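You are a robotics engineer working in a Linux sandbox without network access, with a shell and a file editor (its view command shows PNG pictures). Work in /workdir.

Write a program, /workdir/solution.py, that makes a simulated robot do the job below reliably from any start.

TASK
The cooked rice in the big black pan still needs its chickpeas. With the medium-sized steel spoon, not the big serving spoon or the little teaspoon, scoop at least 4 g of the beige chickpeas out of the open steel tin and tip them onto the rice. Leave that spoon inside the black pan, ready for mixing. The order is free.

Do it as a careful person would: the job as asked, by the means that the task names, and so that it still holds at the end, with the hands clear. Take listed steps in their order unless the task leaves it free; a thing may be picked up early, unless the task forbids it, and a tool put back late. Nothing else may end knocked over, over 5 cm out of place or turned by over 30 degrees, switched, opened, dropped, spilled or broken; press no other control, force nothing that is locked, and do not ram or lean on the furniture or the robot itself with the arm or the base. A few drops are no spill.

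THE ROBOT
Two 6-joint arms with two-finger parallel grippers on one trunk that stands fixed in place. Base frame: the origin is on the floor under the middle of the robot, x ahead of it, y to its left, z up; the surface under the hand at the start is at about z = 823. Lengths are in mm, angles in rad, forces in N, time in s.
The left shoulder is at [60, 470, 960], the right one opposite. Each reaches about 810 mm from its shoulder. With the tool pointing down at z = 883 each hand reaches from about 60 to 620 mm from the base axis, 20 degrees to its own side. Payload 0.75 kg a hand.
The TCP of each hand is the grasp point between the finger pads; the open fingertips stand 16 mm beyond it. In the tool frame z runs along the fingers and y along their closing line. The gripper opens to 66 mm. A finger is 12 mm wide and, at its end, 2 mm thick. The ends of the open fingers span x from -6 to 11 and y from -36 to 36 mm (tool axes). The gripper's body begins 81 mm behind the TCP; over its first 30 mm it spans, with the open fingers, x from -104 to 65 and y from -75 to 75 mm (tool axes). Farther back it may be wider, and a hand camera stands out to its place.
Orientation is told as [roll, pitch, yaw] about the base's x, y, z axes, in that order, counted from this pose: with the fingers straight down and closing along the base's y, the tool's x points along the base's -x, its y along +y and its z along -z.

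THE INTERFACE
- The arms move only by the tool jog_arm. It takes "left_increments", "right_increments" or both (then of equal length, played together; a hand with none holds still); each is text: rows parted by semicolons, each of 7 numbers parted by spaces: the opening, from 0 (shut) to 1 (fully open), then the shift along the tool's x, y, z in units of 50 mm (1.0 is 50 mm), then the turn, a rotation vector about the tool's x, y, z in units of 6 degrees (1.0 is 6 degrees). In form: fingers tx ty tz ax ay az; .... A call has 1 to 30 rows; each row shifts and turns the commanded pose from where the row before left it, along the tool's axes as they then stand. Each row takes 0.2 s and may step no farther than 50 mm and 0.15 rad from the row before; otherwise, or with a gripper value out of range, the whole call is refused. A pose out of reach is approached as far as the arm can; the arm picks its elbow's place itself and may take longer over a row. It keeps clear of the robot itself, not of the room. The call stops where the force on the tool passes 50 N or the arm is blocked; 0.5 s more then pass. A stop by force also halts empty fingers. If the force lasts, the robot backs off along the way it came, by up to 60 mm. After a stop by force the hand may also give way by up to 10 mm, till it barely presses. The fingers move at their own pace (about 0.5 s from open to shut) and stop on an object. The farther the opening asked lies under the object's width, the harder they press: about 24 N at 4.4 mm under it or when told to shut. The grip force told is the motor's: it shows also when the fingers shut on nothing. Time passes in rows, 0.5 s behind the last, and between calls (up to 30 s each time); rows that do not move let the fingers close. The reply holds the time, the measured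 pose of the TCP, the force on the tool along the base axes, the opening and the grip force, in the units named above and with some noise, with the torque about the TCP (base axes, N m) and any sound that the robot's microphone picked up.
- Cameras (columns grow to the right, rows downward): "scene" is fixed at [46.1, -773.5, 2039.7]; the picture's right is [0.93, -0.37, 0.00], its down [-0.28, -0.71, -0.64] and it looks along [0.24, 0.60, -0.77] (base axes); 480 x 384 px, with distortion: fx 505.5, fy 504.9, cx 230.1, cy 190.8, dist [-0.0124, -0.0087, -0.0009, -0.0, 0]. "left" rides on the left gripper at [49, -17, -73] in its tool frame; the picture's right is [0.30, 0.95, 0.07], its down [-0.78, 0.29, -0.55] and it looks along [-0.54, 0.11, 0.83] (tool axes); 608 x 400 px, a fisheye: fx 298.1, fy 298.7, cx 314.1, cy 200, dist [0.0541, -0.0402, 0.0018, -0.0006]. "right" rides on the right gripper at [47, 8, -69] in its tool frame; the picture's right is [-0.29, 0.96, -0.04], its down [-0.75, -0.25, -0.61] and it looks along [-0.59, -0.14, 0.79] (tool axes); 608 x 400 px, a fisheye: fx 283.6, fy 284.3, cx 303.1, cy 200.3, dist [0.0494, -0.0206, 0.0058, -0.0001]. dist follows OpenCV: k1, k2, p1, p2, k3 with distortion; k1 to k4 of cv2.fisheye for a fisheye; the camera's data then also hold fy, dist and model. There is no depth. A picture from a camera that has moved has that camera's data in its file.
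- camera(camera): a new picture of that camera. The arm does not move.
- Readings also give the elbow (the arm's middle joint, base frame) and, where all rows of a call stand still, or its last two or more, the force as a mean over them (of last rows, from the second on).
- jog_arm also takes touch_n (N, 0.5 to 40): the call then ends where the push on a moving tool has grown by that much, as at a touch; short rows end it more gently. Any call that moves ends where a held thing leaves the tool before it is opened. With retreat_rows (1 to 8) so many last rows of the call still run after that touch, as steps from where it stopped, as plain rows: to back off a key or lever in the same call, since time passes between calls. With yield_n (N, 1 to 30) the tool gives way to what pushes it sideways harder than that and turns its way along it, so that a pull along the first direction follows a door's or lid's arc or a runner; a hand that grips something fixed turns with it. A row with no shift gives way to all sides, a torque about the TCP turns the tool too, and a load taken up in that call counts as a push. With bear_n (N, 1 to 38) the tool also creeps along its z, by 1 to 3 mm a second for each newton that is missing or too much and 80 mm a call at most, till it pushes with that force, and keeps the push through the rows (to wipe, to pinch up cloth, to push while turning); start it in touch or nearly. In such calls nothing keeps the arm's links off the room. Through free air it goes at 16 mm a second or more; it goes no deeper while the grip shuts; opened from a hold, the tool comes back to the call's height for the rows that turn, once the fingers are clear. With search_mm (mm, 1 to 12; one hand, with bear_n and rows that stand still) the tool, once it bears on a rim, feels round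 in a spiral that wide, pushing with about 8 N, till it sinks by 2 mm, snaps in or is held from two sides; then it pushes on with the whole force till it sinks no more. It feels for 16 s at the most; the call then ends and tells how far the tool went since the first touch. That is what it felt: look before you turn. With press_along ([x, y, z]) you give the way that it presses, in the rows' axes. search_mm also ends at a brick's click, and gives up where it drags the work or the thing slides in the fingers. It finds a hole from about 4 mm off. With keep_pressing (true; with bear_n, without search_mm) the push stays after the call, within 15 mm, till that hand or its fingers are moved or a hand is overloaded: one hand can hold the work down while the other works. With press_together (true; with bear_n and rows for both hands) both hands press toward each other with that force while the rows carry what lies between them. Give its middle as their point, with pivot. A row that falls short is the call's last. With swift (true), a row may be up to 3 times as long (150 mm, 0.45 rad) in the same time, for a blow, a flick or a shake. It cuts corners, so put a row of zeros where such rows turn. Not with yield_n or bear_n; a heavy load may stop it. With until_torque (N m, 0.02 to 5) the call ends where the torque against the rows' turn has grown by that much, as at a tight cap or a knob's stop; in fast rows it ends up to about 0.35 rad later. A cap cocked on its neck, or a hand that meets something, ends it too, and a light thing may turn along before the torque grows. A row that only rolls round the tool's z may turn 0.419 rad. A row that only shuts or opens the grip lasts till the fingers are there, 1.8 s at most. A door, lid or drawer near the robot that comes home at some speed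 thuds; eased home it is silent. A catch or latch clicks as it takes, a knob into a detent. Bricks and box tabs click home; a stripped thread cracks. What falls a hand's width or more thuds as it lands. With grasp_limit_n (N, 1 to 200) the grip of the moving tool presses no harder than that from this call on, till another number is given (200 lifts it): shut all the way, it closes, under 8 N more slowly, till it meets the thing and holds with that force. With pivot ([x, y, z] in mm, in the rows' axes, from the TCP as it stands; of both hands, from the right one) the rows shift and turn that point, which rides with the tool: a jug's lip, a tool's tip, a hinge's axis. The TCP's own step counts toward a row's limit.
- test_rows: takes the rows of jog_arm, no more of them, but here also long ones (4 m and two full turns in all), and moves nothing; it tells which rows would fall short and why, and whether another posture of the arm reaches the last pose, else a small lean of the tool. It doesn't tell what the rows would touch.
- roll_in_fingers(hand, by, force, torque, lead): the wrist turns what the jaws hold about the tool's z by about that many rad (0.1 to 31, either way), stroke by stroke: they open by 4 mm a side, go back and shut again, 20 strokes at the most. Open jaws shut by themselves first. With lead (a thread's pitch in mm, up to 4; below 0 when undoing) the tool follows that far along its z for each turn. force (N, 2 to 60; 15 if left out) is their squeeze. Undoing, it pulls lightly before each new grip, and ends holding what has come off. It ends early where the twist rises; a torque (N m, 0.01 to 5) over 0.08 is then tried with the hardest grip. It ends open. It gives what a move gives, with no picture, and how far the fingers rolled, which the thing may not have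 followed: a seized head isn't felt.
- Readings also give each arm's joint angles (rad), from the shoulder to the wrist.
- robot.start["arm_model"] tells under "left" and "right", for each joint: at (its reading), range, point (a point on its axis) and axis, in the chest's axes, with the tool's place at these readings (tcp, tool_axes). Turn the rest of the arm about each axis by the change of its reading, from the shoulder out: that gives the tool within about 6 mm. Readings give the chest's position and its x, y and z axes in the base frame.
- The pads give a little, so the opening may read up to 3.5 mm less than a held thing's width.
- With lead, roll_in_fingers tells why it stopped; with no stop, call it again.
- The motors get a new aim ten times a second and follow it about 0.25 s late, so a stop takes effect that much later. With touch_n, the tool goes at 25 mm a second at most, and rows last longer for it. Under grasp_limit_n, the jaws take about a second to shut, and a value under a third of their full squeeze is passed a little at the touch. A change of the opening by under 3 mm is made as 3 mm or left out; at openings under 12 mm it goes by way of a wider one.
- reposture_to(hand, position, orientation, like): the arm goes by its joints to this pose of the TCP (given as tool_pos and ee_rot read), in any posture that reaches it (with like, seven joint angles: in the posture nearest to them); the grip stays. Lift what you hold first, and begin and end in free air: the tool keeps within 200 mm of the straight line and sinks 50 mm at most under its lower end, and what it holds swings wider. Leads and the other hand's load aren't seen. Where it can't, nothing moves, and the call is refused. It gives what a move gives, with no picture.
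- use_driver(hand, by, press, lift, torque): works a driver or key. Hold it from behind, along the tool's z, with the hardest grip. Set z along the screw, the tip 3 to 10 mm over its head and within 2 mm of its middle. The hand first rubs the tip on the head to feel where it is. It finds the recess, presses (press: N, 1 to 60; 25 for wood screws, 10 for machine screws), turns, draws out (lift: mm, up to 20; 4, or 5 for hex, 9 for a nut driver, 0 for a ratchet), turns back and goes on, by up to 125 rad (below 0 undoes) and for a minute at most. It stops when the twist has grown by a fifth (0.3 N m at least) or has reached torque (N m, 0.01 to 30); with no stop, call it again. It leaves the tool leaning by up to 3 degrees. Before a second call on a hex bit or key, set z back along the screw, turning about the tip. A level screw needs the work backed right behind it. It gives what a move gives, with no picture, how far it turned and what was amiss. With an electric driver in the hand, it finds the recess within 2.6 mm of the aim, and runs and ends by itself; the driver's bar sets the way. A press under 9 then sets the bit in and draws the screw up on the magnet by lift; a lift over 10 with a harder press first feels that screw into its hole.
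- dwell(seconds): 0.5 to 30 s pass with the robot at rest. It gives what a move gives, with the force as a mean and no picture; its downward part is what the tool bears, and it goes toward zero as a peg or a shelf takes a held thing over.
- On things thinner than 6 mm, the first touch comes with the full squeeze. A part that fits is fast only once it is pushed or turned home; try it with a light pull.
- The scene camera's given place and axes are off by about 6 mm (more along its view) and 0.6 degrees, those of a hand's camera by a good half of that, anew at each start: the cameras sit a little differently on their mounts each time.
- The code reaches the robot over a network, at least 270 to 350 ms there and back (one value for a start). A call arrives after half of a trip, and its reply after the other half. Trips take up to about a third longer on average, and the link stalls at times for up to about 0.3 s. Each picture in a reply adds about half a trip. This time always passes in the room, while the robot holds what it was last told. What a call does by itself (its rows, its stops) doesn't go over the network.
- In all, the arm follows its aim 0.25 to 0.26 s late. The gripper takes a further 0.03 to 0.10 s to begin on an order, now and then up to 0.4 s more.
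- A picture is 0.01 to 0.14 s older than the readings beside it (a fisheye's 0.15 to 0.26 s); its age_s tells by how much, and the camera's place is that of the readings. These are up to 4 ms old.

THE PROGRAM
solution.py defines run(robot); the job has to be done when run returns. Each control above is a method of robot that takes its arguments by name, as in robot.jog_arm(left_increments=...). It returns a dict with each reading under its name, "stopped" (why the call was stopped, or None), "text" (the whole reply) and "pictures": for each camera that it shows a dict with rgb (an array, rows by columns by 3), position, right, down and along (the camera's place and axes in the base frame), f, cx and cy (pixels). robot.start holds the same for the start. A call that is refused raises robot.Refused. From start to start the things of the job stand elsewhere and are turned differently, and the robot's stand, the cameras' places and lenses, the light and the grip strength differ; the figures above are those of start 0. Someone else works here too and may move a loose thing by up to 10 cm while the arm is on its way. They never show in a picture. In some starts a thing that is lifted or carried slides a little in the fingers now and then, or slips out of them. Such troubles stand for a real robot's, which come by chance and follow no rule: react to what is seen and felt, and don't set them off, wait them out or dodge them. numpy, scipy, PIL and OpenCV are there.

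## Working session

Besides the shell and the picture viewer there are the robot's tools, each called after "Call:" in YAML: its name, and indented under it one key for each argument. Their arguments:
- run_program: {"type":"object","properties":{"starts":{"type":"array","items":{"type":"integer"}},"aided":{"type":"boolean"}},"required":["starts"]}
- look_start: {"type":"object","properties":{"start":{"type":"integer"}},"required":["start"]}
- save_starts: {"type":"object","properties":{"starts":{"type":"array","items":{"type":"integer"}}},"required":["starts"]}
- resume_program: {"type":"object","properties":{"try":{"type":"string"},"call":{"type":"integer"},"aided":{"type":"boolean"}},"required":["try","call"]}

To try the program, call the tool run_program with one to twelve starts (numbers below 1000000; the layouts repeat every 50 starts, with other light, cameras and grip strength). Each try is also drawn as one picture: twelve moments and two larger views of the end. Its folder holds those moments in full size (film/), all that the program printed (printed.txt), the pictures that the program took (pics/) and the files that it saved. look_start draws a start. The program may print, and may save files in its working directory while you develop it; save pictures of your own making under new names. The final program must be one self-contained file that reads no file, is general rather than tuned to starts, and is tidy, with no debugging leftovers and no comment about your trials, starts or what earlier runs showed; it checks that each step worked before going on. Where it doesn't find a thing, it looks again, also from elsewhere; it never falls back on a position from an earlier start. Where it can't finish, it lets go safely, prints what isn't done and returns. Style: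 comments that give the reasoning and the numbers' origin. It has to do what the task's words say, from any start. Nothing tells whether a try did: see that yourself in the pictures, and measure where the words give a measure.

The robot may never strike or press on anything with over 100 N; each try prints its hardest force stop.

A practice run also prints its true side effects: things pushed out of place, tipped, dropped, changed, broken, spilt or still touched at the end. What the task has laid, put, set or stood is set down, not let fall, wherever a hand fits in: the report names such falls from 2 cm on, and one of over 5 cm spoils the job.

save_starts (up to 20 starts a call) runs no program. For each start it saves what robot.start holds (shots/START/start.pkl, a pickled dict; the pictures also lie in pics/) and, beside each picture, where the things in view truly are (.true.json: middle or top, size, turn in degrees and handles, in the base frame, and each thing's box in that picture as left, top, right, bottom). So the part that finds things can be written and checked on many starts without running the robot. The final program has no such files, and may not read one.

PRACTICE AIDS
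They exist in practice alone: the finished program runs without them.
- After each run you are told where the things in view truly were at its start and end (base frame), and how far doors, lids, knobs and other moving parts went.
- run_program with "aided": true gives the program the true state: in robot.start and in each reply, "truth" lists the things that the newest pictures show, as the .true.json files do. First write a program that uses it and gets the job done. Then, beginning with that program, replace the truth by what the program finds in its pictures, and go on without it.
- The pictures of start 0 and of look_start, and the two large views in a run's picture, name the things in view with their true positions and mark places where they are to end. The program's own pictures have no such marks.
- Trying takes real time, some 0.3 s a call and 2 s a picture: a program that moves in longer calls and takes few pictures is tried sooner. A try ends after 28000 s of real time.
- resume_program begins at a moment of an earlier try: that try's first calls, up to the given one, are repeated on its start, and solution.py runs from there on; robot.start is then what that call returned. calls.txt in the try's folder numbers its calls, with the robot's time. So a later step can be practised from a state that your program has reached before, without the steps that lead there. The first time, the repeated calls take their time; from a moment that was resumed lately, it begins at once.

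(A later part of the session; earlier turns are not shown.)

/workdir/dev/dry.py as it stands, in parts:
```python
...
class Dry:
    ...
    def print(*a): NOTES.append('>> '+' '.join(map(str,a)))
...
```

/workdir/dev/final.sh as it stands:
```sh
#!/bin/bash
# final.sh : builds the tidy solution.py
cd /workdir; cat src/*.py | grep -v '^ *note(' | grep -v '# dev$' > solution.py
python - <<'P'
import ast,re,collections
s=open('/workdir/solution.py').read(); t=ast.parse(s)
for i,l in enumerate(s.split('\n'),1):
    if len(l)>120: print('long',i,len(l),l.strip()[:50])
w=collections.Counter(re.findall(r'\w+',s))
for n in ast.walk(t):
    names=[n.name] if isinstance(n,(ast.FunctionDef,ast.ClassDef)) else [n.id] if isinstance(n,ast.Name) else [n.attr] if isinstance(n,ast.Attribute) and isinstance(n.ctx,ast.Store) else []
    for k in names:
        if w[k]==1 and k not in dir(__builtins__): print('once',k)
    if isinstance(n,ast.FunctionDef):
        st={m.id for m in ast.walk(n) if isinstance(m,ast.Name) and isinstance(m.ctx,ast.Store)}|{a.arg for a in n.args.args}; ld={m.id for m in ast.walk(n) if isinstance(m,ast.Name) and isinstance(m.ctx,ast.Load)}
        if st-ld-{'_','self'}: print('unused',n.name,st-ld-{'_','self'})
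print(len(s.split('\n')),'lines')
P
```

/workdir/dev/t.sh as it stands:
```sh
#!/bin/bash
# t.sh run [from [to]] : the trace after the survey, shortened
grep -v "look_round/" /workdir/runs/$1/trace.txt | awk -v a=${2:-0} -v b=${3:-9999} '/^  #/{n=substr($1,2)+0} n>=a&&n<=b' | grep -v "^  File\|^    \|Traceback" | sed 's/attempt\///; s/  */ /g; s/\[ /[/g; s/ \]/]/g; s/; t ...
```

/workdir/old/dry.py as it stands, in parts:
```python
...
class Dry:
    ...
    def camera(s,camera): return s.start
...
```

```bash
cd /workdir && cp old/final_v2.py solution.py; for s in 44 45 94 95; do echo == $s; dev/t.sh 059_start$s 60 140 | grep "scoop/move\|carry\|pour\|pass_to\|Trouble\|^way\|review" | cut -c1-200; done
```

```text
== 44
 #78 cam right take_like_a_pen/review_hold/look
review [-2.1 -0.7 -0.] [-0. 0. 2.5] 0.85
way [500.5 -79. 811.] -25 (-12, 42, 76)
way [500.5 -77.5 811.] -25 (-12, 42, 76)
way [500.6 164.8 855.] -15 (0, 30, 50)
 #91 t220 R scoop/move p[445.2 -93.9 1009.2] err[2.4 -1.6 7.4] op65.9/1.5 F[10 13 4] | c[4.8 4.1 66.9] h[3.5 0.9 41.1] y19 t76
 #92 t226 R scoop/move p[415.9 -100.1 946.1] err[-0.7 0.3 0.5] op65.9/1.5 F[10 12 -5] | c[5.8 5.2 66.5] h[4.9 1.7 39.8] y16 t44
 #93 t231 R scoop/move p[368.9 -111.6 922.1] err[-1.4 2.6 1.7] op65.9/1.5 F[-4 -8 9] | c[5.4 4.6 65.4] h[3.4 0.5 38.8] y16 t4
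 #94 t234 R scoop/move p[349.2 -118.7 986.4] err[-1.7 1.2 0.9] op65.9/1.5 F[6 10 -12] | c[5.9 5.4 65.1] h[4.3 0.7 39.6] y16 t3
way [500.6 164.8 855.] -15 (0, 30, 50)
 #95 t239 R carry/move p[380.8 64.9 1021.] err[0.4 -1.2 1.5] op65.9/1.5 F[-8 -14 3] | c[5.9 5.3 66.1] h[4.2 1.6 40.8] y39 t3
 #96 cam left carry/look
way [500.6 164.8 855.] -15 (0, 30, 50)
 #97 t243 R pour/move p[416.1 95.4 998.] err[-0.6 -1.4 0.1] op65.9/1.5 F[-12 -22 -4] | c[7. 3.5 66.8] h[5.2 -0.6 41.3] y38 t51
 #98 t250 R pour/move p[403.9 85.2 992.6] err[44.9 37.2 -53.5] op65.9/1.5 F[9 23 -3] | c[8.8 3.6 65.7] h[5.7 0.5 40.3] y33 t41
 #99 t252 R pour/move p[359.2 47.6 1046.6] err[0.1 -0.5 0.5] op65.9/1.5 F[8 18 -3] | c[8.9 5.1 67.] h[5.5 1.3 41.1] y34 t36
 #100 cam left pour/weigh/look
 #101 t256 R pass_to_left/offer/swing p[453.8 133.6 1013.] err[0.9 -0.5 1.] op65.9/1.5 F[-19 -18 -2] | c[9.9 4.4 67.1] h[6.9 0.3 41.7] y66 t36
 #102 t260 L pass_to_left/take_over/swing p[507.8 270. 1025.4] err[1.2 -0.5 -0.3] op44.0/1.5 F[-16 2 -4] | c[-45.1 1.8 88.3] h[-71.3 1.2 88.4] y67 t36
 #103 cam left take_over/review_hold/look
review [3.2 -4.2 0.] [-0. 0. -5.] 0.63
 #104 t264 L pass_to_left/take_over/move p[473.4 174.3 998.5] err[-1. -1.1 0.4] op44.0/1.5 F[2 0 6] | c[22.7 -0.6 7.9] h[-3.5 1.1 8.] y68 t36
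== 45
 #74 cam right take_like_a_pen/review_hold/look
review [-3.3 2.3 0.] [-0. 0. 2.1] 0.83
way [379. -68.5 816.] -25 (-12, 42, 76)
way [380.5 -67. 816.] -25 (-12, 42, 76)
way [511.6 210.2 859.] -12 (0, 30, 42)
 #86 t220 R scoop/move p[325.2 -89.7 1005.] err[-0.7 1.2 -1.7] op66.0/1.5 F[3 3 7] | c[1.4 4.9 61.9] h[1.9 0.3 35.6] y28 t77
 #87 t226 R scoop/move p[298.2 -103.9 949.8] err[-0.7 0.7 -0.6] op66.0/1.5 F[6 14 -4] | c[1.2 3.4 62.4] h[2.2 -0.6 35.3] y28 t42
 #88 t231 R scoop/move p[256.4 -121.9 926.2] err[-1.9 2.7 0.9] op66.0/1.5 F[-1 -8 9] | c[2.1 2.6 62.6] h[3.2 -1.5 36.5] y27 t3
 #89 t234 R scoop/move p[239.8 -132.6 990.1] err[-0.3 1.1 -0.3] op66.0/1.8 F[2 11 -12] | c[2.5 2.7 62.] h[2.1 -1.1 36.8] y27 t2
way [511.6 210.2 859.] -12 (0, 30, 42)
 #90 t240 R carry/move p[397.3 103.5 1024.2] err[-1.2 -0. 0.8] op66.0/1.5 F[-10 -18 2] | c[6.9 5.2 64.3] h[5.1 1.4 38.4] y41 t3
 #91 cam left carry/look
way [511.6 210.2 859.] -12 (0, 30, 42)
 #92 t244 R pour/move p[422.8 126.1 984.1] err[0.8 -0.4 -1.7] op66.0/1.5 F[-13 -24 -2] | c[5.8 3.7 65.] h[4.6 -0.3 38.5] y40 t43
 #93 t251 R pour/move p[417. 123.2 996.5] err[38.5 39.3 -53.6] op66.0/1.5 F[10 23 -4] | c[11.7 3.7 66.4] h[8.4 0.1 40.6] y35 t39
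 #94 t253 R pour/move p[377.2 85.7 1049.9] err[-1.3 1.8 -0.2] op66.0/1.5 F[8 21 0] | c[17.3 3.7 68.8] h[12.5 0. 42.4] y32 t35
 #95 cam left pour/weigh/look
 #96 t256 R pass_to_left/offer/swing p[461.5 150.7 1015.1] err[-0.7 0.3 -0.9] op66.0/1.3 F[-22 -22 -3] | c[21.7 4. 70.3] h[15.8 0.2 44.5] y54 t34
 #97 t260 L pass_to_left/take_over/swing p[514.3 287.5 1029.2] err[-0.6 0.2 1.7] op44.0/1.3 F[-16 2 -3] | c[-41.8 20. 89.2] h[-67.4 14.1 90.1] y54 t34
 #98 cam left take_over/review_hold/look
review [8.2 -19.8 0.] [0. -0. -13.3] 0.68
 #99 t264 L pass_to_left/take_over/move p[496.7 191.6 996.9] err[0.4 -0.4 0.1] op44.0/1.3 F[4 -1 6] | c[18.5 -1.5 7.8] h[-7.8 -1.4 8.6] y54 t34
== 94
 #73 cam right take_like_a_pen/review_hold/look
review [1.2 -2. 0.] [0. -0. 1.] 0.81
way [500.5 -79. 812.] -25 (-12, 42, 76)
way [500.5 -80.5 812.] -25 (-12, 42, 76)
way [500.6 164.8 855.] -15 (0, 30, 50)
 #86 t211 R scoop/move p[443.9 -96.5 1007.7] err[1.2 -1.8 4.9] op66.0/1.5 F[13 14 5] | c[0.2 3.9 62.1] h[0.1 -0.5 35.7] y23 t76
 #87 t216 R scoop/move p[415. -102.1 947.8] err[-0.7 0.7 1.2] op66.0/1.5 F[10 14 -5] | c[1.7 3.5 61.9] h[1.7 -0.1 35.3] y17 t44
 #88 t222 R scoop/move p[369. -113.4 924.9] err[-1.2 2.7 3.6] op66.0/1.5 F[-3 -5 7] | c[1.3 3.5 62.1] h[1.4 -0.7 36.1] y17 t3
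 #89 t224 R scoop/move p[350.3 -121. 987.2] err[-0.4 0.9 0.7] op66.0/1.8 F[5 11 -12] | c[0.4 3.6 62.3] h[0.6 -0.2 36.3] y17 t2
way [500.6 164.8 855.] -15 (0, 30, 50)
 #90 t229 R carry/move p[380.5 67. 1020.6] err[0.3 0.5 1.2] op66.0/1.8 F[-7 -14 3] | c[0.1 4.4 62.6] h[1.1 0.5 36.7] y42 t2
 #91 cam left carry/look
way [500.6 164.8 855.] -15 (0, 30, 50)
 #92 t234 R pour/move p[416.7 97.7 997.9] err[0.3 0.5 -0.] op66.0/1.5 F[-13 -24 -5] | c[0.8 2.1 62.4] h[1.2 -1.2 35.9] y43 t51
 #93 t240 R pour/move p[400.8 85. 992.6] err[42. 36.6 -53.5] op66.0/1.5 F[9 21 -4] | c[5.3 2.4 62.5] h[3.4 -1. 36.5] y36 t40
 #94 t242 R pour/move p[357.9 49.5 1046.4] err[-0.9 1. 0.3] op66.0/1.5 F[10 18 -2] | c[4.1 3.7 62.6] h[2.7 -0.1 36.8] y37 t36
 #95 cam left pour/weigh/look
 #96 t246 R pass_to_left/offer/swing p[481.3 134.6 1013.6] err[-1.1 0.2 1.5] op66.0/1.5 F[-22 -22 -2] | c[5.5 4. 62.7] h[4.5 0.2 36.7] y68 t36
 #97 t250 L pass_to_left/take_over/swing p[535.1 272.7 1027.1] err[0.3 1.6 0.9] op44.1/1.5 F[-24 4 -7] | c[-50.4 1.5 90.] h[-77.5 1.2 90.6] y69 t36
 #98 cam left take_over/review_hold/look
review [-0.3 1.7 0.] [0. -0. 1.6] 0.6
 #99 t254 L pass_to_left/take_over/move p[497.5 172.5 1001.7] err[-1.7 -1.3 -0.3] op44.1/1.5 F[25 -10 3] | c[22.9 2.8 7.9] h[-3.4 1.6 8.1] y69 t36
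 #100 t255 L pass_to_left/take_over/move p[499.5 173.4 1004.9] err[0.2 -0.3 2.9] op44.1/1.5 F[-20 8 -5] | c[23.1 0.2 11.9] h[-2.9 0.1 11.6] y70 t36
 #101 t256 L pass_to_left/take_over/move p[497.6 172.4 1000.8] err[-1.6 -1.3 -1.3] op44.1/1.5 F[5 0 6] | c[22.1 1.6 7.4] h[-3.9 1.5 7.3] y70 t36
 #102 t258 L pass_to_left/take_over/move p[500.6 173. 1002.2] err[1.4 -0.7 0.2] op44.1/1.5 F[-19 8 -4] | c[21.6 -0.8 9.7] h[-4.4 -1.3 9.4] y70 t36
== 95
 #68 cam right take_like_a_pen/review_hold/look
review [1.4 -0.6 0.] [-0. -0. 2.4] 0.8
way [380.5 -68.5 814.] -25 (-12, 42, 76)
way [380.5 -70. 814.] -25 (-12, 42, 76)
way [511.6 212.1 858.] -12 (0, 30, 42)
 #80 t214 R scoop/move p[326.1 -93.1 1003.9] err[0.2 0.8 -0.9] op65.9/1.5 F[2 2 6] | c[4.2 3.2 65.6] h[4. -0.5 39.] y24 t77
 #81 t220 R scoop/move p[300.6 -107.2 948.6] err[1.5 0.2 0.2] op65.9/1.5 F[6 14 -5] | c[4.8 3.6 65.] h[4.6 -0.5 38.3] y27 t42
 #82 t225 R scoop/move p[257.8 -125.3 924.3] err[-0.4 2. 0.9] op65.9/1.5 F[0 -9 8] | c[5.9 2.9 65.5] h[5.5 -0.2 38.8] y26 t3
 #83 t228 R scoop/move p[240.3 -136.2 989.3] err[0.3 0.2 0.9] op65.9/1.5 F[2 12 -12] | c[6.6 3.5 65.8] h[6.4 0.5 39.1] y26 t3
way [511.6 212.1 858.] -12 (0, 30, 42)
 #84 t234 R carry/move p[399.1 106.2 1021.3] err[0.3 1. -1.2] op65.9/1.5 F[-10 -17 4] | c[20.3 3.3 65.9] h[14.5 -0.3 40.8] y34 t4
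 #85 cam left carry/look
way [511.6 212.1 858.] -12 (0, 30, 42)
 #86 t238 R pour/move p[423.1 127.9 982.6] err[0.9 -0.3 -2.2] op65.9/1.5 F[-12 -24 -2] | c[19.3 2.3 66.] h[14.9 -0.9 40.1] y30 t42
 #87 t245 R pour/move p[417.8 125.5 995.9] err[39. 39.9 -53.2] op65.9/1.5 F[10 27 -2] | c[21.2 3.5 66.1] h[15.3 -0.2 40.9] y28 t38
 #88 t247 R pour/move p[377.3 88. 1050.] err[-1.5 2.4 0.9] op65.9/1.5 F[10 20 -2] | c[21.8 4. 65.6] h[15.1 0.6 41.1] y30 t35
 #89 cam left pour/weigh/look
 #90 t251 R pass_to_left/offer/swing p[462.1 153. 1012.9] err[-0.3 0.7 -2.2] op65.9/1.5 F[-22 -24 -3] | c[21.8 3.3 65.6] h[16.4 -0.5 40.1] y54 t35
 #91 t255 L pass_to_left/take_over/swing p[514.1 291. 1024.7] err[-1.2 1.2 0.4] op44.0/1.5 F[-21 2 -6] | c[-47.6 20.8 87.8] h[-73.8 14.8 88.1] y54 t35
 #92 cam left take_over/review_hold/look
review [1.4 -18.4 0.] [0. -0. -12.1] 0.6
 #93 t258 L pass_to_left/take_over/move p[493.3 190.5 1000.5] err[-0.6 1.1 -0.1] op44.0/1.5 F[3 -1 6] | c[21.5 0.9 9.1] h[-5.3 0.7 9.3] y54 t35
```

```bash
cd /workdir && sed -n 80,96p runs/058_start45/calls.txt | tr '\n' ';'; cat > solution.py <<'P'
import numpy as np
from scipy.spatial.transform import Rotation
def run(robot):
    r=robot.start
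    print(r['text'][:200].replace('\n',' | '), r['stopped'])
    print({k:r[k] for k in r if k.startswith('right_')})
    for cam in ('right','left','scene'):
        t=robot.camera(camera=cam)['truth']
        for x in (t['things'] if isinstance(t,dict) else t):
            if x['name']=='spoon':
                R=Rotation.from_euler('xyz',r['right_ee_rot']).as_matrix()@np.diag([-1,1,-1])
                print(cam,x,[((np.array(p)-r['right_tool_pos'])@R).round(1) for p in (x['centre'],x['handles'][0])])
P
```

```text
80 210.9 s camera;81 214.6 s jog_arm;82 219.8 s jog_arm;83 225.1 s jog_arm;84 227.9 s jog_arm;85 233.8 s jog_arm;86 234.1 s camera;87 238.3 s jog_arm;88 245.1 s jog_arm;89 247.3 s jog_arm;90 248.3 s reposture_to;91 249.4 s jog_arm;92 251.8 s jog_arm;93 254.7 s jog_arm;94 255.7 s reposture_to;95 257.0 s jog_arm;96 259.4 s jog_arm;
```

Call:
resume_program:
  try: "058_start44"
  call: 95
  aided: true

```text
start 44: the program ran to its end; ended at 247 s after 3 calls; force stops 0; side effects: dessert spoon is still touched; picture: runs/060_start44/film.png
truly, at the start (base frame, mm): spoon middle [452.0, -304.0, 821.0], turned -152.0 degrees; chickpea tin middle [502.0, -79.0, 862.0], turned 24.0 degrees; black cooking pan middle [534.0, 210.0, 869.0], turned 36.0 degrees
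truly, at the end (base frame, mm): spoon middle [412.0, 73.0, 1015.0], turned 48.0 degrees; chickpea tin middle [502.0, -79.0, 862.0], turned 24.0 degrees; black cooking pan middle [534.0, 210.0, 869.0], turned 36.0 degrees; steel tumbler middle [610.0, -55.0, 858.0], turned -125.0 degrees; steel tumbler middle [667.0, -163.0, 858.0], turned -72.0 degrees
truly, parts that move: rice cooker heat dial turns from 210 (shut) to 0 (open) degrees: 210 at the start, 210 to 210 on the way, 210 at the end; large burner knob turns from 0 (shut) to 180 (open) degrees: 0 at the start, 0 to 0 on the way, 0 at the end; left pot cupboard door turns from 0 (shut) to 108 (open) degrees: 0 at the start, 0 to 0 on the way, 0 at the end; top left drawer unit drawer slides from 0 (shut) to 475 (open) mm: 0 at the start, 0 to 0 on the way, 0 at the end
taken None
{'right_tool_pos': [370.9, 35.6, 1046.8], 'right_ee_rot': [-1.094, -0.007, 2.294], 'right_wrist_force': [8.5, 18.3, -2.0], 'right_torque': [0.1, 0.11, 0.16], 'right_opening': 1.5, 'right_finger_force': 33.2, 'right_joint angles': [1.14, 0.284, 0.0, 1.6, -1.098, 0.415, -0.304], 'right_elbow': [118.9, -341.7, 1231.0]}
right {'name': 'spoon', 'centre': [412.0, 73.0, 1015.0], 'size': [189.0, 39.0, 18.0], 'yaw': 48.0, 'tilt': 36, 'foot_top_z': [951.0, 1078.0], 'handles': [[397.0, 57.0, 1030.0]]} [array([-0.6,  2.8, 64. ]), array([ 1.3, -0.6, 37.7])]
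left {'name': 'spoon', 'centre': [412.0, 73.0, 1015.0], 'size': [189.0, 39.0, 18.0], 'yaw': 48.0, 'tilt': 36, 'foot_top_z': [951.0, 1078.0], 'handles': [[397.0, 57.0, 1030.0]]} [array([-0.6,  2.8, 64. ]), array([ 1.3, -0.6, 37.7])]
scene {'name': 'spoon', 'centre': [412.0, 73.0, 1015.0], 'size': [189.0, 39.0, 18.0], 'yaw': 48.0, 'tilt': 36, 'foot_top_z': [951.0, 1078.0], 'handles': [[397.0, 57.0, 1030.0]]} [array([-0.6,  2.8, 64. ]), array([ 1.3, -0.6, 37.7])]
```

Call:
resume_program:
  try: "058_start45"
  call: 88
  aided: true

```text
start 45: the program ran to its end; ended at 247 s after 3 calls; force stops 0; side effects: dessert spoon is still touched; picture: runs/061_start45/film.png
truly, at the start (base frame, mm): spoon middle [496.0, -212.0, 823.0], turned 62.0 degrees; chickpea tin middle [385.0, -69.0, 864.0], turned 54.0 degrees; black cooking pan middle [547.0, 256.0, 870.0], turned 18.0 degrees; steel tumbler middle [617.0, -24.0, 860.0], turned -125.0 degrees
truly, at the end (base frame, mm): spoon middle [466.0, 152.0, 961.0], turned 50.0 degrees; chickpea tin middle [385.0, -69.0, 864.0], turned 54.0 degrees; black cooking pan middle [547.0, 256.0, 870.0], turned 18.0 degrees; steel tumbler middle [617.0, -24.0, 860.0], turned -125.0 degrees; steel tumbler middle [695.0, -156.0, 860.0], turned -137.0 degrees; rice cooker heat dial middle [825.0, 235.0, 866.0], turned to 210.0 degrees (shut 210.0, open 0.0); chickpea tin lid middle [667.0, 491.0, 822.0], turned -81.0 degrees
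truly, parts that move: left pot cupboard door turns from 0 (shut) to 108 (open) degrees: 0 at the start, 0 to 0 on the way, 0 at the end; top left drawer unit drawer slides from 0 (shut) to 475 (open) mm: 0 at the start, 0 to 0 on the way, 0 at the end; rice cooker heat dial turns from 210 (shut) to 0 (open) degrees: 210 at the start, 210 to 210 on the way, 210 at the end
t: 245.1 | left_tool_pos: [404.5, 316.0, 1146.0] | left_ee_rot: [-0.011, -0.204, -0.441] | left_wrist_force: [5.0, -2.5, -1.7] | left_torque: [-0.19, -0.22, 0.01] | left_opening: 66.0 | left_finger_force: 0.1 | lef None
{'right_tool_pos': [423.2, 120.3, 997.9], 'right_ee_rot': [-1.052, -0.079, 2.293], 'right_wrist_force': [10.8, 27.2, -2.3], 'right_torque': [-0.26, 0.24, -0.31], 'right_opening': 1.5, 'right_finger_force': 31.1, 'right_joint angles': [1.101, 0.672, 0.0, 1.105, -0.737, 0.44, -0.625], 'right_elbow': [165.0, -262.0, 1157.9]}
right {'name': 'spoon', 'centre': [466.0, 152.0, 961.0], 'size': [189.0, 39.0, 18.0], 'yaw': 50.0, 'tilt': 39, 'foot_top_z': [893.0, 1028.0], 'handles': [[453.0, 136.0, 977.0]]} [array([ 7.4,  5.3, 64.1]), array([ 9.5,  1.3, 38.5])]
left {'name': 'spoon', 'centre': [466.0, 152.0, 961.0], 'size': [189.0, 39.0, 18.0], 'yaw': 50.0, 'tilt': 39, 'foot_top_z': [893.0, 1028.0], 'handles': [[453.0, 136.0, 977.0]]} [array([ 7.4,  5.3, 64.1]), array([ 9.5,  1.3, 38.5])]
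scene {'name': 'spoon', 'centre': [466.0, 152.0, 961.0], 'size': [189.0, 39.0, 18.0], 'yaw': 50.0, 'tilt': 39, 'foot_top_z': [893.0, 1028.0], 'handles': [[453.0, 136.0, 977.0]]} [array([ 7.4,  5.3, 64.1]), array([ 9.5,  1.3, 38.5])]
```

```bash
cd /workdir && dev/final.sh && cmp solution.py old/final_v2.py && cmp solution.py runs/058_start44/solution.py && echo "solution.py is again the file tested on 40-49"
```

```text
once run
once __matmul__
1208 lines
solution.py is again the file tested on 40-49
```

```bash
cd /workdir && cmp solution.py runs/058_start40/solution.py && python -c "import solution; print('same file as tested; run defined:', callable(solution.run))"; rm -rf __pycache__; wc -l solution.py
```

```text
same file as tested; run defined: True
1207 solution.py
```

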